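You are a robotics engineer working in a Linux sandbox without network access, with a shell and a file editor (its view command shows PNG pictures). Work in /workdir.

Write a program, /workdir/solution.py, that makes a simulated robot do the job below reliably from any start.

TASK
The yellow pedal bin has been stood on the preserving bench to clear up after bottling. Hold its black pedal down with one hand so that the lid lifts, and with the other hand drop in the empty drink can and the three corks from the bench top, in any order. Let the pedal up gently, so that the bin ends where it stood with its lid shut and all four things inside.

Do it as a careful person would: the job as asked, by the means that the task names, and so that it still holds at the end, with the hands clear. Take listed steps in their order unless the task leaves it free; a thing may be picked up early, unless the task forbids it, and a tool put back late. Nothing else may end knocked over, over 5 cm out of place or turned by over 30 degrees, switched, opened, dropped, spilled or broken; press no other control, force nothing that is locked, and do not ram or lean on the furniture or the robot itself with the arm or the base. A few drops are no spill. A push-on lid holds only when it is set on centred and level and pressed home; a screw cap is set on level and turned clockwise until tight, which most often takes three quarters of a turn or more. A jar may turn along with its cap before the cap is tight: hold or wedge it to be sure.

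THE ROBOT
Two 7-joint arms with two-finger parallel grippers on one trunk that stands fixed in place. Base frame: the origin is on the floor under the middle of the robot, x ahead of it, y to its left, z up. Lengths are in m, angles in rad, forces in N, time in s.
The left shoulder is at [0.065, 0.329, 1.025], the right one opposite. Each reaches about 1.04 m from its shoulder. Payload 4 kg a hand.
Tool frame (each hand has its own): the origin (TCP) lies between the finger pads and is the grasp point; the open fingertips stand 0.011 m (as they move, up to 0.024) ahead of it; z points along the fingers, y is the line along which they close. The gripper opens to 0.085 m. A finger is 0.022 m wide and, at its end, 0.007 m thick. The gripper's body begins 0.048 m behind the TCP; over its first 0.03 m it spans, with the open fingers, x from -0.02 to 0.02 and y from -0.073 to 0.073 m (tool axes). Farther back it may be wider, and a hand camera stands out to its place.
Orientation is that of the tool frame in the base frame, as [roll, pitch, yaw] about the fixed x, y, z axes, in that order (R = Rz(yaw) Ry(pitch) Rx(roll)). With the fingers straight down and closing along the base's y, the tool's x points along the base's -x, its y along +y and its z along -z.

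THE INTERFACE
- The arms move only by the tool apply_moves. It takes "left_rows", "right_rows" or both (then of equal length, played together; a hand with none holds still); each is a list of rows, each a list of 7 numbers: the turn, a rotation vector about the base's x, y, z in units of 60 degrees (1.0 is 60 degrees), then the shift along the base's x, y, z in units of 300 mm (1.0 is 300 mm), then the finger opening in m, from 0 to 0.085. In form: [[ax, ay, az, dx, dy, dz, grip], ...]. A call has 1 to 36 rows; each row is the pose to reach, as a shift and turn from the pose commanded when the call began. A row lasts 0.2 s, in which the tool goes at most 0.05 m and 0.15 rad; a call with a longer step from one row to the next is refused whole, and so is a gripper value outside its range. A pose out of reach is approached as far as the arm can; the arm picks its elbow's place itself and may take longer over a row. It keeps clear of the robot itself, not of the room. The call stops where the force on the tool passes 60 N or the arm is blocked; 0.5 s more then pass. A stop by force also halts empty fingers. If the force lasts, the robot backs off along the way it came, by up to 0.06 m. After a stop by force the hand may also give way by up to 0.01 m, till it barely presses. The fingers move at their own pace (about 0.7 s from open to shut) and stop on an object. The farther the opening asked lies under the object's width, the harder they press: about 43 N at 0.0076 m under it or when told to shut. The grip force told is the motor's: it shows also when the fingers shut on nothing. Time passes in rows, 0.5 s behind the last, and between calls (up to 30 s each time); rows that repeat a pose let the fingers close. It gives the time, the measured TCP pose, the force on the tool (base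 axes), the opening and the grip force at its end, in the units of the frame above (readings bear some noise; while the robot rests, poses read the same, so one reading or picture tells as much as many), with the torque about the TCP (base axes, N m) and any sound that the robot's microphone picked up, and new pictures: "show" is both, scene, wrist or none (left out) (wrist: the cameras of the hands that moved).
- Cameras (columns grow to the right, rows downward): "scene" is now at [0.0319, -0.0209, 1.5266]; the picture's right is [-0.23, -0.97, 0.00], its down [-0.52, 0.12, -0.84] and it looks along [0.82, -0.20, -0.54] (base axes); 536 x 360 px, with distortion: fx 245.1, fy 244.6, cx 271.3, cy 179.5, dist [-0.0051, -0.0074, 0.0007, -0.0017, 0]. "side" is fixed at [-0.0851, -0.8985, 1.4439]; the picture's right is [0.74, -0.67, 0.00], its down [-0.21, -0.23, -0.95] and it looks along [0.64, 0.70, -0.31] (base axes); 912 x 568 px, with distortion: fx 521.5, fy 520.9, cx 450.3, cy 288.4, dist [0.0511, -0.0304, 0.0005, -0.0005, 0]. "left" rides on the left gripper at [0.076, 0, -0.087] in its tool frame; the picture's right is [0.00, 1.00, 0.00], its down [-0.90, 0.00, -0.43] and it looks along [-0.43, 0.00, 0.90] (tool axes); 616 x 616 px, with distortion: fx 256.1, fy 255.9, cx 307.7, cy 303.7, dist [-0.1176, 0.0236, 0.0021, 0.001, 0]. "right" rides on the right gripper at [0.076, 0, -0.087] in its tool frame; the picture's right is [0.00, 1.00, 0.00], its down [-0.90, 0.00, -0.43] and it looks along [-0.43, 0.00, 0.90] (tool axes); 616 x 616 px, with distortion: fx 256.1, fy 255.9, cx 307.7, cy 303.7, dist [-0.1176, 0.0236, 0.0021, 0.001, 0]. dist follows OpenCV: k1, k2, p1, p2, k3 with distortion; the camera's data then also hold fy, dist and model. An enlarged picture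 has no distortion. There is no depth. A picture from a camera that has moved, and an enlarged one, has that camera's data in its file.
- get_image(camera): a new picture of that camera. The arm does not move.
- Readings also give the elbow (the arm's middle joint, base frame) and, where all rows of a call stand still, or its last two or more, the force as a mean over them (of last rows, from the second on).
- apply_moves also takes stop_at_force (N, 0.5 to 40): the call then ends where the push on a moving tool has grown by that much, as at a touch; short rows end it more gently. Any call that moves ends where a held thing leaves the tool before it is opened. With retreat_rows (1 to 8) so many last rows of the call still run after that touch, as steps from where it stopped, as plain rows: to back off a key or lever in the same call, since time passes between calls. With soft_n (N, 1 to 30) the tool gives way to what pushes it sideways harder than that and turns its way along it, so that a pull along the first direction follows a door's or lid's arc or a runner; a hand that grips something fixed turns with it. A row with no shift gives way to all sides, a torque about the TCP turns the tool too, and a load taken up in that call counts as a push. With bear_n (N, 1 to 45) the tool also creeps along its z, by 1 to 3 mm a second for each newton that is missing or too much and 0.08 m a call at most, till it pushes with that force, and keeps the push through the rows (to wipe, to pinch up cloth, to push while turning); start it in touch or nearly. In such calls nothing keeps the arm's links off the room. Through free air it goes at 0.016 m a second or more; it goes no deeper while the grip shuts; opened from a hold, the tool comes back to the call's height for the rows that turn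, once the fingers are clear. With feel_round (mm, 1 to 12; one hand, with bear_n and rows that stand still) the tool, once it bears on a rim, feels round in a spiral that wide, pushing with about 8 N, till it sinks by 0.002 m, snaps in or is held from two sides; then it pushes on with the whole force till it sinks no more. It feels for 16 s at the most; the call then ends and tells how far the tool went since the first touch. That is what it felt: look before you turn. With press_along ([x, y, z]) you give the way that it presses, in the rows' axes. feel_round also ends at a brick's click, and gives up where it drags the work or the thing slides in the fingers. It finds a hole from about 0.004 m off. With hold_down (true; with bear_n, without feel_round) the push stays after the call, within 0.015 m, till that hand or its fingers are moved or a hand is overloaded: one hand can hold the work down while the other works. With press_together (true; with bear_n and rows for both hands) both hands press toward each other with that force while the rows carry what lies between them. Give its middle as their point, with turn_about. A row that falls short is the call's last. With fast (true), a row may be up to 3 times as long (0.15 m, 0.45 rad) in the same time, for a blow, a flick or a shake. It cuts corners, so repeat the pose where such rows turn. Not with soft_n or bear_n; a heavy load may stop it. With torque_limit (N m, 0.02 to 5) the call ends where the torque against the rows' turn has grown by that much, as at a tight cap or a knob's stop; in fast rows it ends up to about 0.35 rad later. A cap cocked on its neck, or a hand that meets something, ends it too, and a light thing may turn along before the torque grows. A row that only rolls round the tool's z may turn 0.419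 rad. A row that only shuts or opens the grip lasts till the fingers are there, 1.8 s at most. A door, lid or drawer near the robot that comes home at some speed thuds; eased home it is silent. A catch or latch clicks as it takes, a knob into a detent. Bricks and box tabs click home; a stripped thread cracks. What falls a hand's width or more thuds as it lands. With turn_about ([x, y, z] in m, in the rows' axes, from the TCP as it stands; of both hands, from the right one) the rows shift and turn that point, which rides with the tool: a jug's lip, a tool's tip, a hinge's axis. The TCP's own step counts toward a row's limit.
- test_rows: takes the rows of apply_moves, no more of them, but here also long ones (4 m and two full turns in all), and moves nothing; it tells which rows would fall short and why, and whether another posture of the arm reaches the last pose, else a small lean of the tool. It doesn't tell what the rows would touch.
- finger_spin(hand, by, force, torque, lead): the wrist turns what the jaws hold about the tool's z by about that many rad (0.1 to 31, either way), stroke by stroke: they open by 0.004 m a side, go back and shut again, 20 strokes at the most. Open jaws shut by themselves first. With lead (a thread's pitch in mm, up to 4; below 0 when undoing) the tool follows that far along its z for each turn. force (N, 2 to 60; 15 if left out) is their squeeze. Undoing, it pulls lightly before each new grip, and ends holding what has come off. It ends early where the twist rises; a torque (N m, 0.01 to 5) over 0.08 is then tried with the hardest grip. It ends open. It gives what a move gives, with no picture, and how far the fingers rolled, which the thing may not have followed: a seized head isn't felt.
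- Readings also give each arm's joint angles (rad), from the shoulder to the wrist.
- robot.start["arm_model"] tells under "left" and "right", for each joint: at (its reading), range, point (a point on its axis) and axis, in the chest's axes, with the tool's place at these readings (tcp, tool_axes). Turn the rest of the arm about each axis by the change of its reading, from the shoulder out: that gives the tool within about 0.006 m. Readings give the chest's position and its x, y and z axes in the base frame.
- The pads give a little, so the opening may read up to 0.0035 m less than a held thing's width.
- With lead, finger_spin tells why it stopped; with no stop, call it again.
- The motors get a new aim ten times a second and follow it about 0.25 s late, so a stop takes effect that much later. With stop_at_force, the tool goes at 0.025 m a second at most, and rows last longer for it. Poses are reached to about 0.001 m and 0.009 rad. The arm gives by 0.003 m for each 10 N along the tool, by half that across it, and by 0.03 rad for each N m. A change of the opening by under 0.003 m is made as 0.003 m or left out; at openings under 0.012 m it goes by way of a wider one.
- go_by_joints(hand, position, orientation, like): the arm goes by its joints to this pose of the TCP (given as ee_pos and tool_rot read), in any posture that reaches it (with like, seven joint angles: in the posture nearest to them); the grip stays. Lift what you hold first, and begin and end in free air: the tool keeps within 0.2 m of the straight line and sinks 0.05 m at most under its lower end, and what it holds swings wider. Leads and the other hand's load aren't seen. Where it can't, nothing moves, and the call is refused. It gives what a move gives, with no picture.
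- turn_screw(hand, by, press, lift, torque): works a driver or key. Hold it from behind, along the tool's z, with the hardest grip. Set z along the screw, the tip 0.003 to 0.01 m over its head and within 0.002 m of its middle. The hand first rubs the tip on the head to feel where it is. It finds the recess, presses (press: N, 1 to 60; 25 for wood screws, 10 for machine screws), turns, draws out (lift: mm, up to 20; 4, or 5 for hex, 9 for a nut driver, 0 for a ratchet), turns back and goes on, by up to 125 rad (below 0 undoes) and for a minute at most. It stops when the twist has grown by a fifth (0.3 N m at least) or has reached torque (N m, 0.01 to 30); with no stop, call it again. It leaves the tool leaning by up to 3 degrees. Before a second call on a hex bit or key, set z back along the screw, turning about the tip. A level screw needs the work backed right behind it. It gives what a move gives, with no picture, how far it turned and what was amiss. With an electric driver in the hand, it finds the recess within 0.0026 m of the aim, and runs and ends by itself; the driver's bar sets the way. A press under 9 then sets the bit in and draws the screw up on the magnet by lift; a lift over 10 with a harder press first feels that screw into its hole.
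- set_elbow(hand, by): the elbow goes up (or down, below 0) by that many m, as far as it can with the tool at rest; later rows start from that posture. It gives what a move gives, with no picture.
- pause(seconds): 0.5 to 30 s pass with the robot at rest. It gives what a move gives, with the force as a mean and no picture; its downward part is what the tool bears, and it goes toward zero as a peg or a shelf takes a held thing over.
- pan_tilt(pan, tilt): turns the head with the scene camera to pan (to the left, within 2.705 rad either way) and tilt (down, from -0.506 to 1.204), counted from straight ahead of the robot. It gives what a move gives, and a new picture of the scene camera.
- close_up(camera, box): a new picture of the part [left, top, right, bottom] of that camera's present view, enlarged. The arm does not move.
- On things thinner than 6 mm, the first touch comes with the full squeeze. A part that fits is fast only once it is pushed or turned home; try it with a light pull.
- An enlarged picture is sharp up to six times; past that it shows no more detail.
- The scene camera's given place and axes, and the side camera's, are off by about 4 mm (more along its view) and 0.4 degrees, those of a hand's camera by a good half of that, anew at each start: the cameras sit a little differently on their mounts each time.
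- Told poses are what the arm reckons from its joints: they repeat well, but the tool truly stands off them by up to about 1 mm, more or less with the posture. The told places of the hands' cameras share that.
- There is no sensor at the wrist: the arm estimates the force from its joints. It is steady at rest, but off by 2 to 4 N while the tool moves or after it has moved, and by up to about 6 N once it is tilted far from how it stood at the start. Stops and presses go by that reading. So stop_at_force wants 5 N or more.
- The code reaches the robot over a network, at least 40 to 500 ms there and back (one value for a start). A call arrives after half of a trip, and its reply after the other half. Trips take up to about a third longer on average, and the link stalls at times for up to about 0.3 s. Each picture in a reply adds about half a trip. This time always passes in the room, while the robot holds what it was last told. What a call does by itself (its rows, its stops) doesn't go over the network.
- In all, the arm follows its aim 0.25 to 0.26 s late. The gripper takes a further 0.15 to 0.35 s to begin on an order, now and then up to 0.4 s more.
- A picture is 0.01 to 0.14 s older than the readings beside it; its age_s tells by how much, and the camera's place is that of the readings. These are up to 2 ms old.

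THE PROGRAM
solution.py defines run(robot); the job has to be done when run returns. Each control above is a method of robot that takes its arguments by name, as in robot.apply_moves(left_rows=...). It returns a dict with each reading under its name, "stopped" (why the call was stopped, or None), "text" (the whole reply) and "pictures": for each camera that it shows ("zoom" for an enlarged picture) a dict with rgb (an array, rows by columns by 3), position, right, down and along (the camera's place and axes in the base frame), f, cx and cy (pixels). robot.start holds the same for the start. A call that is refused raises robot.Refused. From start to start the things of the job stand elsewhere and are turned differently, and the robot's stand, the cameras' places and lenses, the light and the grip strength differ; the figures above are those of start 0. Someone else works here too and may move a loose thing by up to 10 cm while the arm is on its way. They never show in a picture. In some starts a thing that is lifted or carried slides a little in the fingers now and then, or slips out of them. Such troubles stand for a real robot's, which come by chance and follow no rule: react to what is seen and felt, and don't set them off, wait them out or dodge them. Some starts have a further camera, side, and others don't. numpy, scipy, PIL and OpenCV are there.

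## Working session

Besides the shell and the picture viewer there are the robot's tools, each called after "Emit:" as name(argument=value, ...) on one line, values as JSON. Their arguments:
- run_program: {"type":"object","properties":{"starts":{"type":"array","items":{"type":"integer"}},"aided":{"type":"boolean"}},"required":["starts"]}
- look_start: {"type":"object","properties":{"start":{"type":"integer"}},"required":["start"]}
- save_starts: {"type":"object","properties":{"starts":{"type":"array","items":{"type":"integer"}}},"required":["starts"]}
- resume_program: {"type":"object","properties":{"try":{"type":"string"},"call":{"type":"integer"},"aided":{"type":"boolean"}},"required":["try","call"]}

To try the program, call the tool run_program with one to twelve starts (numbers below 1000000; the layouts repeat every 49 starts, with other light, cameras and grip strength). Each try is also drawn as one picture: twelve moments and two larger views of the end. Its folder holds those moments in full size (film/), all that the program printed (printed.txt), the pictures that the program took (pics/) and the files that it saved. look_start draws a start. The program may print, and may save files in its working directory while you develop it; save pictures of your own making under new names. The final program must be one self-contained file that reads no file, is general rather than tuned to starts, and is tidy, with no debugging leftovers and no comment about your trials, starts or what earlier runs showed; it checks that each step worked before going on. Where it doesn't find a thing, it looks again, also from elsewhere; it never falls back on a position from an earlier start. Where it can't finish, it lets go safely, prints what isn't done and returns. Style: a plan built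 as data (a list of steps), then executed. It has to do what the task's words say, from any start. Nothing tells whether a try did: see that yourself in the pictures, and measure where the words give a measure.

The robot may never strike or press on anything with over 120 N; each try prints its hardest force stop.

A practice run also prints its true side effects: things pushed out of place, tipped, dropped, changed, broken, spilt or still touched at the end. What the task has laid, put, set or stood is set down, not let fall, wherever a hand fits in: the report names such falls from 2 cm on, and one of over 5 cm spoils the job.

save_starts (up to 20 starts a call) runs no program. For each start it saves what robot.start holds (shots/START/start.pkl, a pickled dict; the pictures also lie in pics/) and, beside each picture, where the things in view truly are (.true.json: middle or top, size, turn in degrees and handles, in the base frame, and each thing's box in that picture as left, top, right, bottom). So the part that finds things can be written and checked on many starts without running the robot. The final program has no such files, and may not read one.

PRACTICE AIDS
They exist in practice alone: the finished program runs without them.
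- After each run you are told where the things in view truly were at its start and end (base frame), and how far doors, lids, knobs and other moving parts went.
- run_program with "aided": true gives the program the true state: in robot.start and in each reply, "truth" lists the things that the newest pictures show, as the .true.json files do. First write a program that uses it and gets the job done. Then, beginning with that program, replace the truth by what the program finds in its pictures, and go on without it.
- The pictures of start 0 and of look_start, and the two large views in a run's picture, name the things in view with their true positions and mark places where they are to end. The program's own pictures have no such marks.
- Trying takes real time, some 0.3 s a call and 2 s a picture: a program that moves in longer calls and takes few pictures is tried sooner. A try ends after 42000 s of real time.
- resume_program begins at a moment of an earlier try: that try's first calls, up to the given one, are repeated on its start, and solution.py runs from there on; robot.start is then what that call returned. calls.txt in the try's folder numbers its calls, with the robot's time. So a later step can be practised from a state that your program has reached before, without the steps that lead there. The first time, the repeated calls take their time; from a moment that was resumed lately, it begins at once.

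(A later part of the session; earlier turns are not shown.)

View /workdir/runs/032_start841001/film.png

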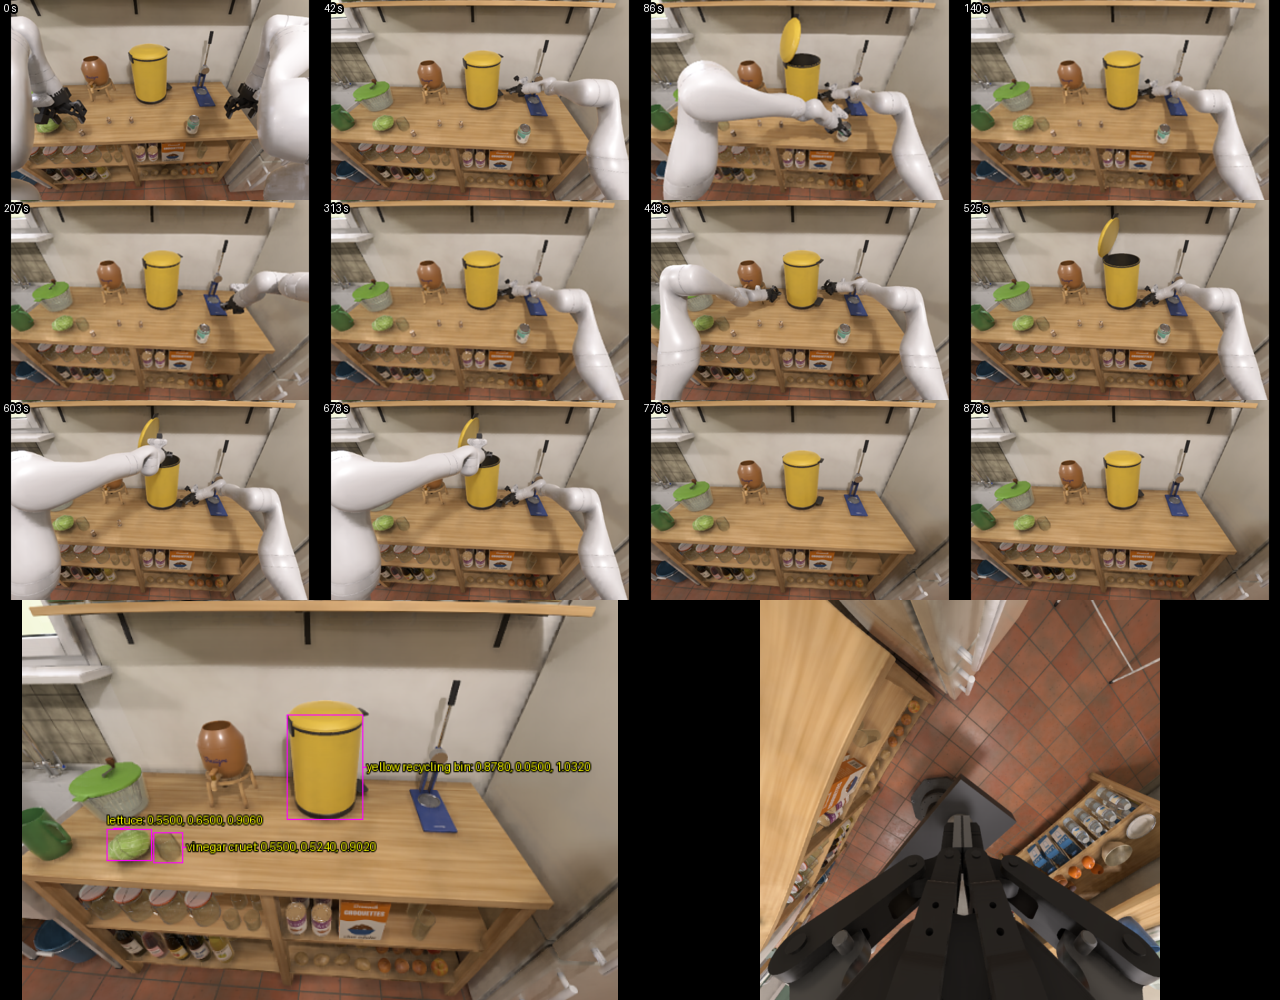

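View /workdir/runs/032_start898209/film.png

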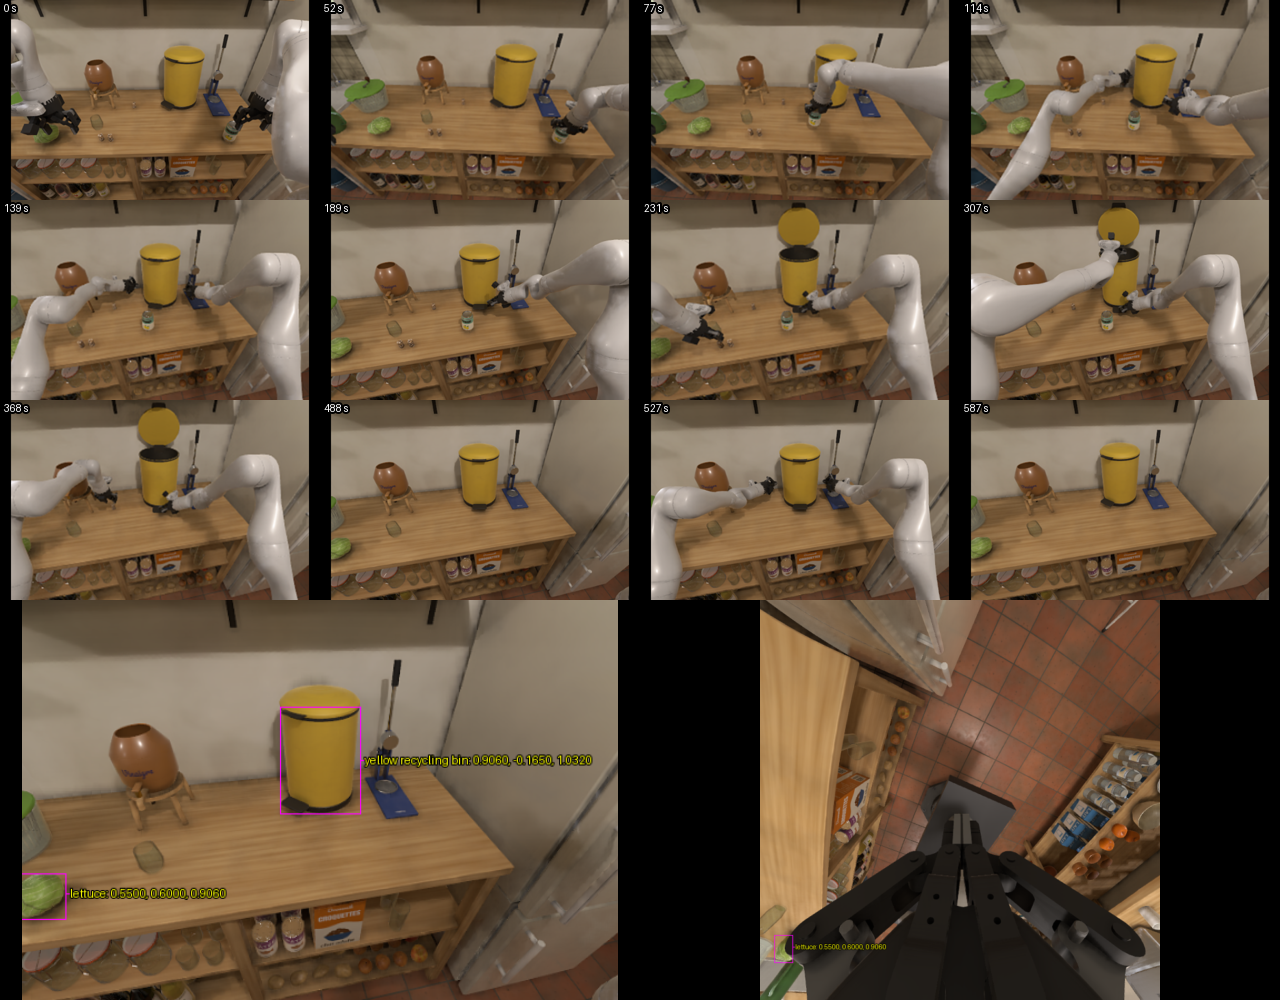

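Emit:
run_program(starts=[872984,463758,48582,814503,701139,793162,787300,843763,671889,479130,434145,44499])

```text
start 872984: the program ran to its end; ended at 557 s after 287 calls; force stops 0; side effects: none; picture: runs/033_start872984/film.png
truly, at the start (base frame, m): empty lemonade can middle [0.532, -0.604, 0.917], turned 58.0 degrees; yellow recycling bin middle [0.809, 0.07, 1.032], turned -139.0 degrees; cork middle [0.562, -0.006, 0.881], turned -25.0 degrees; cork middle [0.519, -0.087, 0.881], turned -26.0 degrees; cork middle [0.465, -0.041, 0.881], turned 157.0 degrees; vinegar cruet middle [0.55, 0.231, 0.902], turned -90.0 degrees; lettuce middle [0.55, 0.6, 0.906], turned -90.0 degrees; vinegar crock tap middle [0.765, 0.38, 1.043], turned to 0.0 degrees (shut 0.0, open 90.0); yellow recycling bin pedal middle [0.711, 0.184, 0.899], turned to -0.0 degrees (shut 0.0, open 6.0); tall fridge-freezer fridge door middle [0.401, -1.019, 1.262], turned to 0.0 degrees (shut 0.0, open 112.0)
truly, at the end (base frame, m): empty lemonade can middle [0.815, 0.016, 0.917], turned -86.0 degrees; yellow recycling bin middle [0.809, 0.07, 1.032], turned -140.0 degrees; cork middle [0.793, 0.058, 0.896], turned 95.0 degrees; cork middle [0.848, 0.16, 0.896], turned 63.0 degrees; cork middle [0.783, 0.09, 0.896], turned 120.0 degrees; lettuce middle [0.55, 0.6, 0.906], turned -90.0 degrees
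truly, parts that move: vinegar crock tap turns from 0 (shut) to 90 (open) degrees: 0 at the start, 0 to 0 on the way, 0 at the end; yellow recycling bin pedal turns from 0 (shut) to 6 (open) degrees: -0 at the start, -0 to 6.5 on the way, -0 at the end; tall fridge-freezer fridge door turns from 0 (shut) to 112 (open) degrees: 0 at the start, 0 to 0 on the way, 0 at the end; empty preserving jar lid turns from 0 (shut) to 115 (open) degrees: -0 at the start, -0 to -0 on the way, -0 at the end; yellow recycling bin lid turns from 0 (shut) to 94 (open) degrees: -0 at the start, -0 to 68.2 on the way, -0 at the end; can crusher lever turns from 0 (shut) to 85 (open) degrees: 85 at the start, 85 to 85 on the way, 85 at the end; jar of mirabelles clip turns from 0 (shut) to 110 (open) degrees: -0 at the start, -0 to -0 on the way, -0 at the end; jar of ratatouille clip turns from 0 (shut) to 110 (open) degrees: -0 at the start, -0 to -0 on the way, -0 at the end
a cork is left for later: the right hand could not be lined up with a cork
a cork is left for later: the right hand could not be lined up with a cork
Done.

start 463758: the program ran to its end; ended at 359 s after 178 calls; force stops 0; side effects: none; picture: runs/033_start463758/film.png
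truly, at the start (base frame, m): empty lemonade can middle [0.578, 0.218, 0.917], turned -69.0 degrees; yellow recycling bin middle [0.795, 0.509, 1.032], turned -45.0 degrees; cork middle [0.525, 0.36, 0.881], turned -92.0 degrees; cork middle [0.338, 0.436, 0.881], turned -87.0 degrees; cork middle [0.663, 0.6, 0.881], turned 76.0 degrees; vinegar cruet middle [0.283, 0.566, 0.902], turned -45.0 degrees; yellow recycling bin pedal middle [0.689, 0.402, 0.899], turned to -0.0 degrees (shut 0.0, open 6.0)
truly, at the end (base frame, m): empty lemonade can middle [0.778, 0.557, 0.917], turned -85.0 degrees; yellow recycling bin middle [0.795, 0.509, 1.032], turned -45.0 degrees; cork middle [0.761, 0.453, 0.896], turned 112.0 degrees; cork middle [0.831, 0.437, 0.896], turned -68.0 degrees; cork middle [0.778, 0.505, 0.896], turned 105.0 degrees; vinegar cruet middle [0.283, 0.566, 0.902], turned -45.0 degrees; lettuce middle [0.0, 0.849, 0.906], turned -45.0 degrees; vinegar crock tap middle [0.308, 0.845, 1.043], turned to 0.0 degrees (shut 0.0, open 90.0)
truly, parts that move: yellow recycling bin pedal turns from 0 (shut) to 6 (open) degrees: -0 at the start, -0 to 6.5 on the way, -0 at the end; vinegar crock tap turns from 0 (shut) to 90 (open) degrees: 0 at the start, 0 to 0 on the way, 0 at the end; yellow recycling bin lid turns from 0 (shut) to 94 (open) degrees: -0 at the start, -0 to 68.2 on the way, -0 at the end; can crusher lever turns from 0 (shut) to 85 (open) degrees: 85 at the start, 85 to 85 on the way, 85 at the end; jar of mirabelles clip turns from 0 (shut) to 110 (open) degrees: -0 at the start, -0 to -0 on the way, -0 at the end; jar of mirabelles lid turns from 0 (shut) to 115 (open) degrees: -0 at the start, -0 to -0 on the way, -0 at the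 end; jar of stewed apple clip turns from 0 (shut) to 110 (open) degrees: -0 at the start, -0 to -0 on the way, -0 at the end; jar of ratatouille clip turns from 0 (shut) to 110 (open) degrees: -0 at the start, -0 to -0 on the way, -0 at the end
Done.

start 48582: the program ran to its end; ended at 508 s after 246 calls; force stops 0; side effects: none; picture: runs/033_start48582/film.png
truly, at the start (base frame, m): empty lemonade can middle [0.508, -0.465, 0.917], turned 172.0 degrees; yellow recycling bin middle [0.92, -0.13, 1.032], turned -109.0 degrees; cork middle [0.485, -0.049, 0.881], turned 92.0 degrees; cork middle [0.508, 0.118, 0.881], turned 166.0 degrees; cork middle [0.632, 0.085, 0.881], turned -61.0 degrees; vinegar cruet middle [0.55, 0.208, 0.902], turned -90.0 degrees; lettuce middle [0.55, 0.6, 0.906], turned -90.0 degrees; vinegar crock tap middle [0.765, 0.38, 1.043], turned to 0.0 degrees (shut 0.0, open 90.0)
truly, at the end (base frame, m): empty lemonade can middle [0.949, -0.176, 0.917], turned -180.0 degrees; yellow recycling bin middle [0.921, -0.132, 1.032], turned -106.0 degrees; cork middle [0.861, -0.211, 0.905], turned -166.0 degrees; cork middle [0.865, -0.176, 0.896], turned 154.0 degrees; cork middle [0.947, -0.036, 0.896], turned -104.0 degrees; lettuce middle [0.55, 0.6, 0.906], turned -90.0 degrees
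truly, parts that move: vinegar crock tap turns from 0 (shut) to 90 (open) degrees: 0 at the start, 0 to 0 on the way, 0 at the end; yellow recycling bin pedal turns from 0 (shut) to 6 (open) degrees: -0 at the start, -0 to 6.5 on the way, -0 at the end; yellow recycling bin lid turns from 0 (shut) to 94 (open) degrees: -0 at the start, -0 to 68.2 on the way, -0 at the end; can crusher lever turns from 0 (shut) to 85 (open) degrees: 85 at the start, 85 to 85 on the way, 85 at the end; empty preserving jar lid turns from 0 (shut) to 115 (open) degrees: -0 at the start, -0 to -0 on the way, -0 at the end; jar of stewed apple clip turns from 0 (shut) to 110 (open) degrees: -0 at the start, -0 to -0 on the way, -0 at the end
Done.

start 814503: the program ran to its end; ended at 317 s after 150 calls; force stops 0; side effects: none; picture: runs/033_start814503/film.png
truly, at the start (base frame, m): empty lemonade can middle [0.511, -0.161, 0.917], turned -38.0 degrees; yellow recycling bin middle [0.874, 0.015, 1.032], turned -61.0 degrees; cork middle [0.576, 0.254, 0.881], turned -24.0 degrees; cork middle [0.499, 0.15, 0.881], turned -177.0 degrees; cork middle [0.56, 0.149, 0.881], turned 126.0 degrees; vinegar cruet middle [0.64, 0.41, 0.902], turned -90.0 degrees; vinegar crock tap middle [0.765, 0.43, 1.043], turned to 0.0 degrees (shut 0.0, open 90.0); lettuce middle [0.55, 0.65, 0.906], turned -90.0 degrees
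truly, at the end (base frame, m): empty lemonade can middle [0.902, 0.065, 0.917], turned 30.0 degrees; yellow recycling bin middle [0.874, 0.015, 1.032], turned -61.0 degrees; cork middle [0.838, 0.036, 0.896], turned 117.0 degrees; cork middle [0.828, -0.027, 0.896], turned -166.0 degrees; cork middle [0.83, 0.072, 0.896], turned 53.0 degrees; lettuce middle [0.55, 0.65, 0.906], turned -90.0 degrees
truly, parts that move: vinegar crock tap turns from 0 (shut) to 90 (open) degrees: 0 at the start, 0 to 0 on the way, 0 at the end; yellow recycling bin pedal turns from 0 (shut) to 6 (open) degrees: -0 at the start, -0 to 6.5 on the way, -0 at the end; can crusher lever turns from 0 (shut) to 85 (open) degrees: 85 at the start, 85 to 85 on the way, 85 at the end; yellow recycling bin lid turns from 0 (shut) to 94 (open) degrees: -0 at the start, -0 to 68.2 on the way, -0 at the end; jar of cherries clip turns from 0 (shut) to 110 (open) degrees: -0 at the start, -0 to -0 on the way, -0 at the end; jar of mirabelles clip turns from 0 (shut) to 110 (open) degrees: -0 at the start, -0 to -0 on the way, -0 at the end; jar of mirabelles lid turns from 0 (shut) to 115 (open) degrees: -0 at the start, -0 to -0 on the way, -0 at the end; jar of ratatouille clip turns from 0 (shut) to 110 (open) degrees: -0 at the start, -0 to -0 on the way, -0 at the end
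Done.

start 701139: the program ran to its end; ended at 592 s after 258 calls; force stops 0; side effects: none; picture: runs/033_start701139/film.png
truly, at the start (base frame, m): empty lemonade can middle [0.611, -0.253, 0.917], turned 95.0 degrees; yellow recycling bin middle [0.887, -0.098, 1.032], turned 44.0 degrees; cork middle [0.58, 0.055, 0.881], turned -172.0 degrees; cork middle [0.499, 0.226, 0.881], turned 68.0 degrees; cork middle [0.584, 0.261, 0.881], turned -77.0 degrees; vinegar cruet middle [0.506, 0.41, 0.902], turned -90.0 degrees; vinegar crock tap middle [0.765, 0.43, 1.043], turned to 0.0 degrees (shut 0.0, open 90.0); lettuce middle [0.55, 0.65, 0.906], turned -90.0 degrees
truly, at the end (base frame, m): empty lemonade can middle [0.877, -0.145, 0.917], turned 159.0 degrees; yellow recycling bin middle [0.891, -0.097, 1.032], turned 44.0 degrees; cork middle [0.918, -0.184, 0.896], turned -130.0 degrees; cork middle [0.816, -0.152, 0.896], turned -1.0 degrees; cork middle [0.863, -0.009, 0.896], turned -175.0 degrees; vinegar cruet middle [0.506, 0.41, 0.902], turned -90.0 degrees; lettuce middle [0.55, 0.65, 0.906], turned -90.0 degrees
truly, parts that move: vinegar crock tap turns from 0 (shut) to 90 (open) degrees: 0 at the start, 0 to 0 on the way, 0 at the end; yellow recycling bin lid turns from 0 (shut) to 94 (open) degrees: -0 at the start, -0 to 68.2 on the way, -0 at the end; yellow recycling bin pedal turns from 0 (shut) to 6 (open) degrees: -0 at the start, -0 to 6.5 on the way, -0 at the end; can crusher lever turns from 0 (shut) to 85 (open) degrees: 85 at the start, 85 to 85 on the way, 85 at the end; empty preserving jar lid turns from 0 (shut) to 115 (open) degrees: -0 at the start, -0 to -0 on the way, -0 at the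 end; jar of mirabelles clip turns from 0 (shut) to 110 (open) degrees: -0 at the start, -0 to -0 on the way, -0 at the end; jar of cherries clip turns from 0 (shut) to 110 (open) degrees: -0 at the start, -0 to -0 on the way, -0 at the end; jar of mirabelles lid turns from 0 (shut) to 115 (open) degrees: -0 at the start, -0 to -0 on the way, -0 at the end
a cork has slipped out of the fingers
Done.

start 793162: the program ran to its end; ended at 411 s after 200 calls; force stops 0; side effects: none; picture: runs/033_start793162/film.png
truly, at the start (base frame, m): empty lemonade can middle [0.579, -0.519, 0.917], turned 98.0 degrees; yellow recycling bin middle [0.853, -0.05, 1.032], turned -9.0 degrees; cork middle [0.482, 0.04, 0.881], turned -113.0 degrees; cork middle [0.608, 0.055, 0.881], turned -37.0 degrees; cork middle [0.8, 0.217, 0.881], turned -21.0 degrees; vinegar cruet middle [0.55, 0.214, 0.902], turned -90.0 degrees; lettuce middle [0.55, 0.6, 0.906], turned -90.0 degrees; vinegar crock tap middle [0.765, 0.38, 1.043], turned to 0.0 degrees (shut 0.0, open 90.0)
truly, at the end (base frame, m): empty lemonade can middle [0.835, 0.004, 0.917], turned -48.0 degrees; yellow recycling bin middle [0.853, -0.05, 1.032], turned -9.0 degrees; cork middle [0.797, -0.115, 0.896], turned 179.0 degrees; cork middle [0.889, -0.142, 0.896], turned 128.0 degrees; cork middle [0.835, -0.092, 0.896], turned -106.0 degrees; lettuce middle [0.55, 0.6, 0.906], turned -90.0 degrees
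truly, parts that move: vinegar crock tap turns from 0 (shut) to 90 (open) degrees: 0 at the start, 0 to 0 on the way, 0 at the end; can crusher lever turns from 0 (shut) to 85 (open) degrees: 85 at the start, 85 to 85 on the way, 85 at the end; yellow recycling bin pedal turns from 0 (shut) to 6 (open) degrees: -0 at the start, -0 to 6.5 on the way, -0 at the end; yellow recycling bin lid turns from 0 (shut) to 94 (open) degrees: -0 at the start, -0 to 68.2 on the way, -0 at the end; jar of stewed apple clip turns from 0 (shut) to 110 (open) degrees: -0 at the start, -0 to -0 on the way, -0 at the end; jar of ratatouille clip turns from 0 (shut) to 110 (open) degrees: -0 at the start, -0 to -0 on the way, -0 at the end; jar of mirabelles clip turns from 0 (shut) to 110 (open) degrees: -0 at the start, -0 to -0 on the way, -0 at the end; jar of cherries clip turns from 0 (shut) to 110 (open) degrees: -0 at the start, -0 to -0 on the way, -0 at the end
a cork has slipped out of the fingers
Done.

start 787300: the program ran to its end; ended at 434 s after 190 calls; force stops 0; side effects: none; picture: runs/033_start787300/film.png
truly, at the start (base frame, m): empty lemonade can middle [0.535, -0.476, 0.917], turned -50.0 degrees; yellow recycling bin middle [0.696, -0.093, 1.032], turned 167.0 degrees; cork middle [0.554, 0.228, 0.881], turned 117.0 degrees; cork middle [0.483, 0.152, 0.881], turned -111.0 degrees; cork middle [0.739, 0.248, 0.881], turned 37.0 degrees; vinegar cruet middle [0.55, 0.303, 0.902], turned -90.0 degrees; lettuce middle [0.55, 0.6, 0.906], turned -90.0 degrees; vinegar crock tap middle [0.765, 0.38, 1.043], turned to 0.0 degrees (shut 0.0, open 90.0); yellow recycling bin lid middle [0.696, -0.092, 1.223], turned to -0.0 degrees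 (shut 0.0, open 94.0)
truly, at the end (base frame, m): empty lemonade can middle [0.666, -0.089, 0.917], turned -136.0 degrees; yellow recycling bin middle [0.696, -0.093, 1.032], turned 167.0 degrees; cork middle [0.601, -0.056, 0.896], turned -22.0 degrees; cork middle [0.701, -0.04, 0.896], turned -94.0 degrees; cork middle [0.786, -0.108, 0.896], turned -179.0 degrees; lettuce middle [0.55, 0.6, 0.906], turned -90.0 degrees
truly, parts that move: vinegar crock tap turns from 0 (shut) to 90 (open) degrees: 0 at the start, 0 to 0 on the way, 0 at the end; yellow recycling bin lid turns from 0 (shut) to 94 (open) degrees: -0 at the start, -0 to 68.2 on the way, -0 at the end; empty preserving jar lid turns from 0 (shut) to 115 (open) degrees: -0 at the start, -0 to -0 on the way, -0 at the end; yellow recycling bin pedal turns from 0 (shut) to 6 (open) degrees: -0 at the start, -0 to 6.5 on the way, -0 at the end; can crusher lever turns from 0 (shut) to 85 (open) degrees: 85 at the start, 85 to 85 on the way, 85 at the end; jar of mirabelles clip turns from 0 (shut) to 110 (open) degrees: -0 at the start, -0 to -0 on the way, -0 at the end; jar of ratatouille clip turns from 0 (shut) to 110 (open) degrees: -0 at the start, -0 to -0 on the way, -0 at the end
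Done.

start 843763: the program ran to its end; ended at 376 s after 167 calls; force stops 0; side effects: none; picture: runs/033_start843763/film.png
truly, at the start (base frame, m): empty lemonade can middle [0.649, -0.551, 0.917], turned -53.0 degrees; yellow recycling bin middle [0.844, -0.128, 1.032], turned -34.0 degrees; cork middle [0.532, -0.08, 0.881], turned -100.0 degrees; cork middle [0.612, 0.384, 0.881], turned -97.0 degrees; cork middle [0.621, 0.025, 0.881], turned 71.0 degrees; vinegar cruet middle [0.6, 0.305, 0.902], turned -90.0 degrees; lettuce middle [0.6, 0.6, 0.906], turned -90.0 degrees
truly, at the end (base frame, m): empty lemonade can middle [0.853, -0.183, 0.917], turned -55.0 degrees; yellow recycling bin middle [0.844, -0.128, 1.032], turned -34.0 degrees; cork middle [0.89, -0.051, 0.896], turned 61.0 degrees; cork middle [0.878, -0.223, 0.896], turned 116.0 degrees; cork middle [0.776, -0.109, 0.896], turned 105.0 degrees; lettuce middle [0.6, 0.6, 0.906], turned -90.0 degrees
truly, parts that move: vinegar crock tap turns from 0 (shut) to 90 (open) degrees: 0 at the start, 0 to 0 on the way, 0 at the end; yellow recycling bin pedal turns from 0 (shut) to 6 (open) degrees: -0 at the start, -0 to 6.5 on the way, -0 at the end; can crusher lever turns from 0 (shut) to 85 (open) degrees: 85 at the start, 85 to 85 on the way, 85 at the end; yellow recycling bin lid turns from 0 (shut) to 94 (open) degrees: -0 at the start, -0 to 68.2 on the way, -0 at the end; jar of mirabelles clip turns from 0 (shut) to 110 (open) degrees: -0 at the start, -0 to -0 on the way, -0 at the end; jar of ratatouille clip turns from 0 (shut) to 110 (open) degrees: -0 at the start, -0 to -0 on the way, -0 at the end; jar of cherries clip turns from 0 (shut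) to 110 (open) degrees: -0 at the start, -0 to -0 on the way, -0 at the end; empty preserving jar lid turns from 0 (shut) to 115 (open) degrees: -0 at the start, -0 to -0 on the way, -0 at the end
a can has slipped out of the fingers
Done.

start 671889: the program ran to its end; ended at 541 s after 290 calls; force stops 0; side effects: none; picture: runs/033_start671889/film.png
truly, at the start (base frame, m): empty lemonade can middle [0.573, 0.117, 0.917], turned 63.0 degrees; yellow recycling bin middle [0.536, 0.41, 1.032], turned 151.0 degrees; cork middle [0.252, 0.437, 0.881], turned 78.0 degrees; cork middle [0.187, 0.464, 0.881], turned -49.0 degrees; cork middle [0.524, 0.674, 0.881], turned -138.0 degrees; yellow recycling bin lid middle [0.536, 0.411, 1.223], turned to -0.0 degrees (shut 0.0, open 94.0); yellow recycling bin pedal middle [0.608, 0.542, 0.899], turned to -0.0 degrees (shut 0.0, open 6.0)
truly, at the end (base frame, m): empty lemonade can middle [0.512, 0.4, 0.917], turned 48.0 degrees; yellow recycling bin middle [0.542, 0.414, 1.032], turned 156.0 degrees; cork middle [0.604, 0.495, 0.905], turned -25.0 degrees; cork middle [0.459, 0.375, 0.896], turned -42.0 degrees; cork middle [0.611, 0.453, 0.896], turned -136.0 degrees; vinegar cruet middle [0.165, 0.612, 0.902], turned -45.0 degrees; vinegar crock tap middle [0.272, 0.81, 1.043], turned to 0.0 degrees (shut 0.0, open 90.0); lettuce middle [-0.035, 0.813, 0.906], turned -45.0 degrees; vinegar crock middle [0.332, 0.869, 1.014], turned -45.0 degrees
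truly, parts that move: yellow recycling bin lid turns from 0 (shut) to 94 (open) degrees: -0 at the start, -0 to 68.2 on the way, -0 at the end; yellow recycling bin pedal turns from 0 (shut) to 6 (open) degrees: -0 at the start, -0 to 6.5 on the way, -0 at the end; vinegar crock tap turns from 0 (shut) to 90 (open) degrees: 0 at the start, 0 to 0 on the way, 0 at the end; can crusher lever turns from 0 (shut) to 85 (open) degrees: 85 at the start, 85 to 85 on the way, 85 at the end; jar of mirabelles clip turns from 0 (shut) to 110 (open) degrees: -0 at the start, -0 to -0 on the way, -0 at the end; jar of cherries clip turns from 0 (shut) to 110 (open) degrees: -0 at the start, -0 to -0 on the way, -0 at the end; jar of stewed apple clip turns from 0 (shut) to 110 (open) degrees: -0 at the start, -0 to -0 on the way, -0 at the end; jar of ratatouille clip turns from 0 (shut) to 110 (open) degrees: -0 at the start, -0 to -0 on the way, -0 at the end
Done.

start 479130: the program ran to its end; ended at 332 s after 137 calls; force stops 0; side effects: none; picture: runs/033_start479130/film.png
truly, at the start (base frame, m): empty lemonade can middle [0.538, -0.583, 0.917], turned -144.0 degrees; yellow recycling bin middle [0.894, 0.005, 1.032], turned -155.0 degrees; cork middle [0.512, -0.024, 0.881], turned -31.0 degrees; cork middle [0.523, 0.286, 0.881], turned 6.0 degrees; cork middle [0.598, 0.076, 0.881], turned -20.0 degrees; vinegar cruet middle [0.6, 0.228, 0.902], turned -90.0 degrees; lettuce middle [0.6, 0.55, 0.906], turned -90.0 degrees
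truly, at the end (base frame, m): empty lemonade can middle [0.902, -0.067, 0.917], turned 97.0 degrees; yellow recycling bin middle [0.894, 0.005, 1.032], turned -155.0 degrees; cork middle [0.809, 0.04, 0.896], turned -24.0 degrees; cork middle [0.794, -0.018, 0.905], turned -123.0 degrees; cork middle [0.908, -0.017, 0.896], turned -86.0 degrees
truly, parts that move: vinegar crock tap turns from 0 (shut) to 90 (open) degrees: 0 at the start, 0 to 0 on the way, 0 at the end; yellow recycling bin pedal turns from 0 (shut) to 6 (open) degrees: -0 at the start, -0 to 6.5 on the way, -0 at the end; empty preserving jar lid turns from 0 (shut) to 115 (open) degrees: -0 at the start, -0 to -0 on the way, -0 at the end; yellow recycling bin lid turns from 0 (shut) to 94 (open) degrees: -0 at the start, -0 to 68.2 on the way, -0 at the end; jar of mirabelles clip turns from 0 (shut) to 110 (open) degrees: -0 at the start, -0 to -0 on the way, -0 at the end; jar of cherries clip turns from 0 (shut) to 110 (open) degrees: -0 at the start, -0 to -0 on the way, -0 at the end; empty preserving jar lid turns from 0 (shut) to 115 (open) degrees: -0 at the start, -0 to -0 on the way, -0 at the end; empty preserving jar lid turns from 0 (shut) to 115 (open) degrees: -0 at the start, -0 to -0 on the way, -0 at the end
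Done.

start 434145: the program ran to its end; ended at 410 s after 168 calls; force stops 0; side effects: none; picture: runs/033_start434145/film.png
truly, at the start (base frame, m): empty lemonade can middle [0.528, -0.328, 0.917], turned 41.0 degrees; yellow recycling bin middle [0.81, -0.15, 1.032], turned -11.0 degrees; cork middle [0.501, -0.122, 0.881], turned 100.0 degrees; cork middle [0.599, -0.064, 0.881], turned -71.0 degrees; cork middle [0.478, 0.083, 0.881], turned 174.0 degrees; vinegar cruet middle [0.55, 0.25, 0.902], turned -90.0 degrees; lettuce middle [0.55, 0.6, 0.906], turned -90.0 degrees; vinegar crock tap middle [0.765, 0.38, 1.043], turned to 0.0 degrees (shut 0.0, open 90.0)
truly, at the end (base frame, m): empty lemonade can middle [0.775, -0.165, 0.917], turned 102.0 degrees; yellow recycling bin middle [0.81, -0.15, 1.032], turned -11.0 degrees; cork middle [0.716, -0.125, 0.896], turned 147.0 degrees; cork middle [0.8, -0.058, 0.896], turned -62.0 degrees; cork middle [0.783, -0.237, 0.896], turned -58.0 degrees; lettuce middle [0.55, 0.6, 0.906], turned -90.0 degrees
truly, parts that move: vinegar crock tap turns from 0 (shut) to 90 (open) degrees: 0 at the start, 0 to 0 on the way, 0 at the end; yellow recycling bin pedal turns from 0 (shut) to 6 (open) degrees: -0 at the start, -0 to 6.5 on the way, -0 at the end; can crusher lever turns from 0 (shut) to 85 (open) degrees: 85 at the start, 85 to 85 on the way, 85 at the end; yellow recycling bin lid turns from 0 (shut) to 94 (open) degrees: -0 at the start, -0 to 68.2 on the way, -0 at the end; jar of mirabelles clip turns from 0 (shut) to 110 (open) degrees: -0 at the start, -0 to -0 on the way, -0 at the end; jar of ratatouille clip turns from 0 (shut) to 110 (open) degrees: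 -0 at the start, -0 to -0 on the way, -0 at the end; jar of stewed apple clip turns from 0 (shut) to 110 (open) degrees: -0 at the start, -0 to -0 on the way, -0 at the end; jar of stewed apple lid turns from 0 (shut) to 115 (open) degrees: -0 at the start, -0 to -0 on the way, -0 at the end
Done.

start 44499: the program ran to its end; ended at 345 s after 168 calls; force stops 0; side effects: none; picture: runs/033_start44499/film.png
truly, at the start (base frame, m): empty lemonade can middle [0.546, -0.564, 0.917], turned -69.0 degrees; yellow recycling bin middle [0.895, 0.048, 1.032], turned 20.0 degrees; cork middle [0.515, -0.179, 0.881], turned 50.0 degrees; cork middle [0.49, 0.155, 0.881], turned 63.0 degrees; cork middle [0.678, 0.141, 0.881], turned 66.0 degrees; vinegar cruet middle [0.55, 0.24, 0.902], turned -90.0 degrees; lettuce middle [0.55, 0.6, 0.906], turned -90.0 degrees; vinegar crock tap middle [0.765, 0.38, 1.043], turned to 0.0 degrees (shut 0.0, open 90.0)
truly, at the end (base frame, m): empty lemonade can middle [0.909, 0.094, 0.917], turned -76.0 degrees; yellow recycling bin middle [0.895, 0.048, 1.032], turned 20.0 degrees; cork middle [0.819, 0.01, 0.896], turned 96.0 degrees; cork middle [0.882, 0.009, 0.896], turned -79.0 degrees; cork middle [0.96, 0.015, 0.896], turned -53.0 degrees; lettuce middle [0.55, 0.6, 0.906], turned -90.0 degrees
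truly, parts that move: vinegar crock tap turns from 0 (shut) to 90 (open) degrees: 0 at the start, 0 to 0 on the way, 0 at the end; can crusher lever turns from 0 (shut) to 85 (open) degrees: 85 at the start, 85 to 85 on the way, 85 at the end; yellow recycling bin pedal turns from 0 (shut) to 6 (open) degrees: -0 at the start, -0 to 6.5 on the way, -0 at the end; yellow recycling bin lid turns from 0 (shut) to 94 (open) degrees: -0 at the start, -0 to 68.2 on the way, -0 at the end; empty preserving jar lid turns from 0 (shut) to 115 (open) degrees: -0 at the start, -0 to -0 on the way, -0 at the end; jar of mirabelles clip turns from 0 (shut) to 110 (open) degrees: -0 at the start, -0 to -0 on the way, -0 at the end; jar of cherries clip turns from 0 (shut) to 110 (open) degrees: -0 at the start, -0 to -0 on the way, -0 at the end; jar of mirabelles lid turns from 0 (shut) to 115 (open) degrees: -0 at the start, -0 to -0 on the way, -0 at the end
Done.
```

```bash
cd /workdir && md5sum solution.py runs/03[23]_*/solution.py | awk '{print $1}' | sort | uniq -c && python3 - <<'E'
import math
# start: bin at start (x,y,deg), bin at end, can, corks (x,y,z) as reported
T={
848441:((.728,.175,86),(.727,.177,88),[(.668,.173,.917),(.818,.167,.896),(.76,.154,.896),(.758,.1,.905)]),
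898209:((.905,-.166,-132),(.906,-.165,-135),[(.834,-.161,.917),(.962,-.096,.896),(.951,-.219,.896),(1.0,-.131,.896)]),
841001:((.875,.047,26),(.878,.05,23),[(.833,.028,.917),(.926,.067,.896),(.966,.009,.896),(.931,-.036,.896)]),
887872:((.89,.049,-134),(.889,.047,-135),[(.881,-.023,.917),(.802,0,.905),(.902,.143,.896),(.87,.057,.896)]),
775761:((.916,-.078,34),(.916,-.078,35),[(.945,-.035,.917),(.976,-.16,.896),(.848,-.155,.896),(.868,-.017,.896)]),
31511:((.86,.155,80),(.861,.158,82),[(.873,.094,.941),(.882,.16,.896),(.91,.143,.896),(.932,.116,.896)]),
107537:((.917,-.052,-129),(.913,-.05,-133),[(.912,-.108,.917),(.841,-.107,.896),(.819,-.026,.896),(.828,-.066,.905)]),
348713:((.928,-.057,-145),(.928,-.057,-145),[(.887,-.023,.917),(.925,-.15,.896),(.851,-.109,.896),(.995,-.112,.896)]),
104985:((.878,.001,141),(.873,.006,144),[(.83,.029,.917),(.92,-.077,.896),(.97,-.025,.896),(.866,.107,.896)]),
954924:((.827,.08,-76),(.827,.08,-77),[(.874,.056,.917),(.782,.066,.896),(.736,.111,.905),(.814,.13,.896)]),
206220:((.818,.025,-173),(.818,.025,-173),[(.81,-.046,.917),(.742,-.031,.906),(.742,.006,.896),(.787,.053,.896)]),
552201:((.87,-.061,-172),(.87,-.061,-172),[(.837,-.041,.917),(.911,-.105,.896),(.78,-.086,.896),(.892,.033,.896)]),
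872984:((.809,.07,-139),(.809,.07,-140),[(.815,.016,.917),(.793,.058,.896),(.848,.16,.896),(.783,.09,.896)]),
463758:((.795,.509,-45),(.795,.509,-45),[(.778,.557,.917),(.761,.453,.896),(.831,.437,.896),(.778,.505,.896)]),
48582:((.92,-.13,-109),(.921,-.132,-106),[(.949,-.176,.917),(.861,-.211,.905),(.865,-.176,.896),(.947,-.036,.896)]),
814503:((.874,.015,-61),(.874,.015,-61),[(.902,.065,.917),(.838,.036,.896),(.828,-.027,.896),(.83,.072,.896)]),
701139:((.887,-.098,44),(.891,-.097,44),[(.877,-.145,.917),(.918,-.184,.896),(.816,-.152,.896),(.863,-.009,.896)]),
793162:((.853,-.05,-9),(.853,-.05,-9),[(.835,.004,.917),(.797,-.115,.896),(.889,-.142,.896),(.835,-.092,.896)]),
787300:((.696,-.093,167),(.696,-.093,167),[(.666,-.089,.917),(.601,-.056,.896),(.701,-.04,.896),(.786,-.108,.896)]),
843763:((.844,-.128,-34),(.844,-.128,-34),[(.853,-.183,.917),(.89,-.051,.896),(.878,-.223,.896),(.776,-.109,.896)]),
671889:((.536,.41,151),(.542,.414,156),[(.512,.4,.917),(.604,.495,.905),(.459,.375,.896),(.611,.453,.896)]),
479130:((.894,.005,-155),(.894,.005,-155),[(.902,-.067,.917),(.809,.04,.896),(.794,-.018,.905),(.908,-.017,.896)]),
434145:((.81,-.15,-11),(.81,-.15,-11),[(.775,-.165,.917),(.716,-.125,.896),(.8,-.058,.896),(.783,-.237,.896)]),
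44499:((.895,.048,20),(.895,.048,20),[(.909,.094,.917),(.819,.01,.896),(.882,.009,.896),(.96,.015,.896)]),
}
print(len(T),"tries")
print("bin shift max mm",max(1e3*math.dist(a[:2],b[:2]) for a,b,_ in T.values()))
print("bin turn max deg",max(abs(a[2]-b[2]) for a,b,_ in T.values()))
print("thing from bin axis max mm",max(1e3*math.dist(p[:2],b[:2]) for _,b,P in T.values() for p in P))
print("z range",min(p[2] for *_,P in T.values() for p in P),max(p[2] for *_,P in T.values() for p in P))
E
grep -n "^BIN_\|^RIM" solution.py | head; grep -c slipped runs/03[23]_*/printed.txt | grep -v ":0"; grep -h -v "^Done" runs/03[23]_*/printed.txt | sort | uniq -c; grep -n -i "truth\|pickle\|open(\|run 0\|trial" solution.py | head
```

```text
     25 ede60d8d748cad2cf9834c6a4501a534
24 tries
bin shift max mm 7.211102550927985
bin turn max deg 5
thing from bin axis max mm 102.72779565434084
z range 0.896 0.941
35:BIN_YELLOW = ((0.024, 0.119), (0.345, 0.119), (0.354, 0.124), (0.366, 0.114), (0.378, 0.075), (0.383, 0.01))
40:BIN_RADIUS, BIN_MOUTH, BIN_RIM_Z, BIN_TOP_Z = 0.125, 0.11, 1.208, 1.245
43:BIN_PARTS = {"pedal": ((0.124, 0.173), 0.044, (0.894, 0.904)),
runs/032_start887872/printed.txt:1
runs/032_start898209/printed.txt:2
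runs/033_start701139/printed.txt:1
runs/033_start793162/printed.txt:1
runs/033_start843763/printed.txt:1
      2 a can has slipped out of the fingers
      4 a cork has slipped out of the fingers
      2 a cork is left for later: the right hand could not be lined up with a cork
      2 drop_in: the left hand cannot get over the bin
```

View /workdir/runs/033_start872984/film.png

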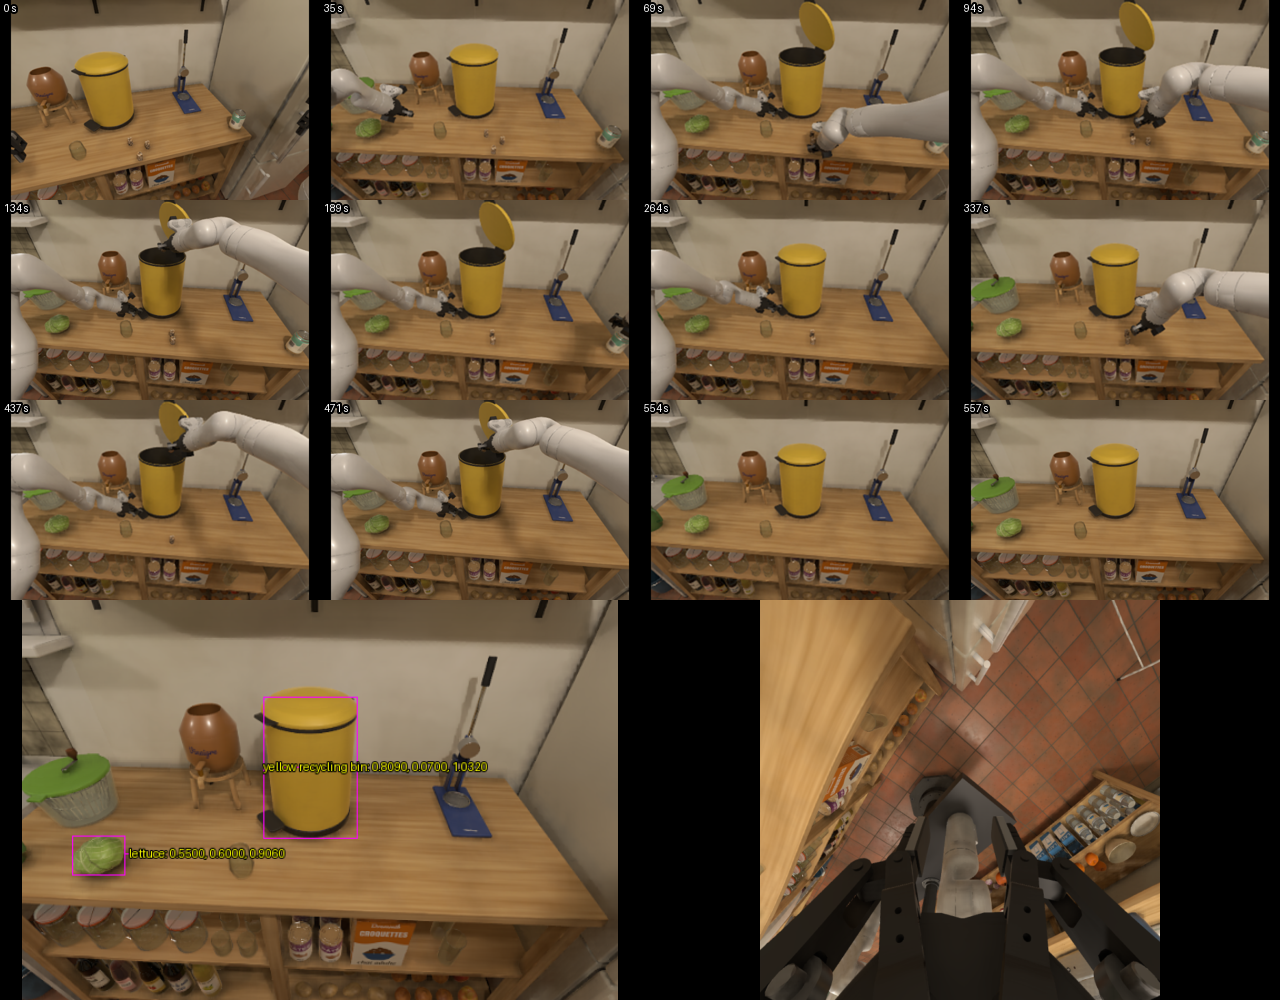

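View /workdir/runs/033_start671889/film.png

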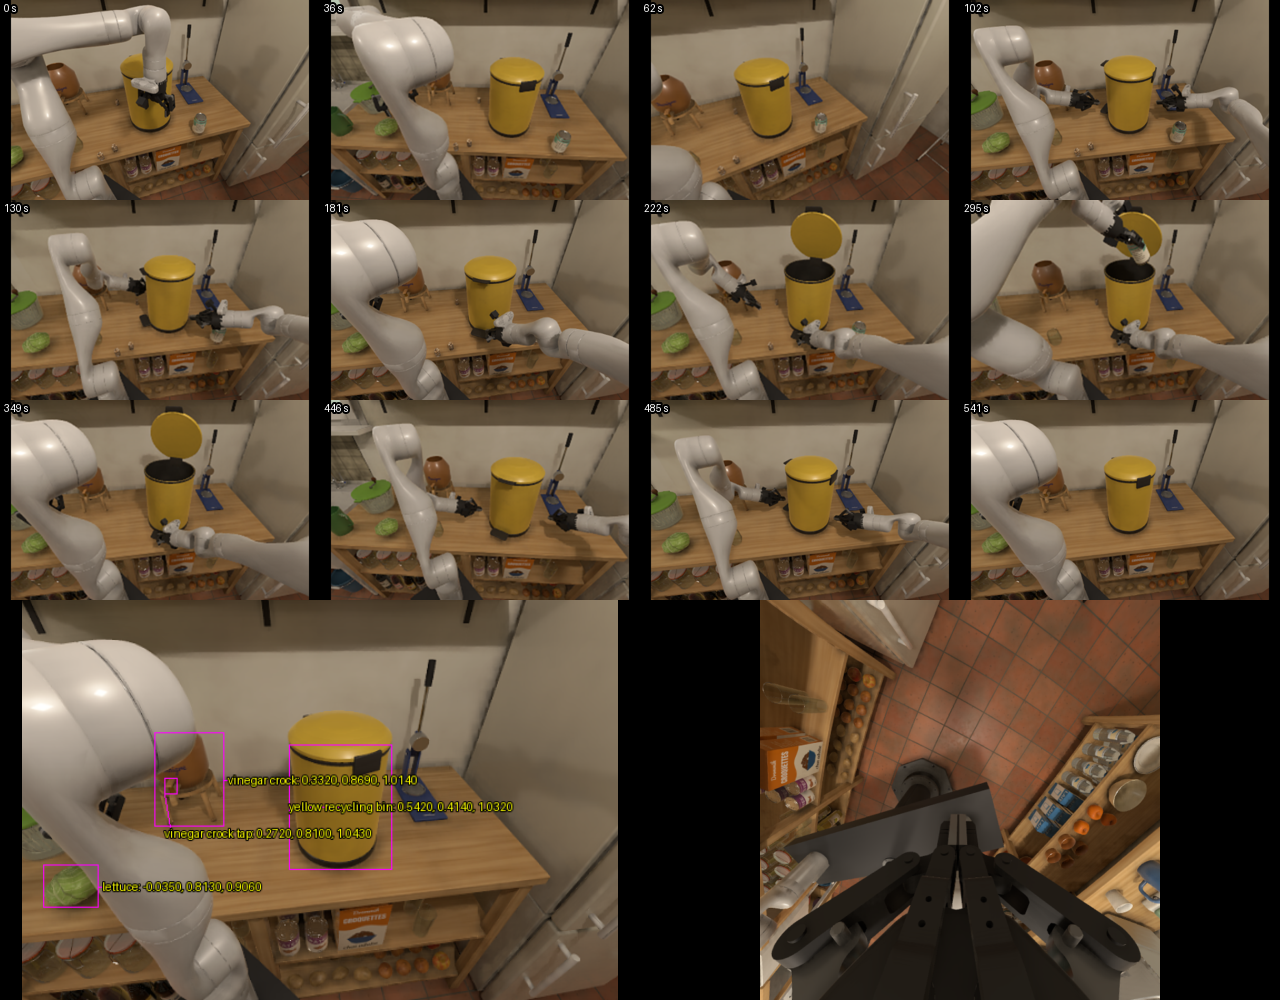

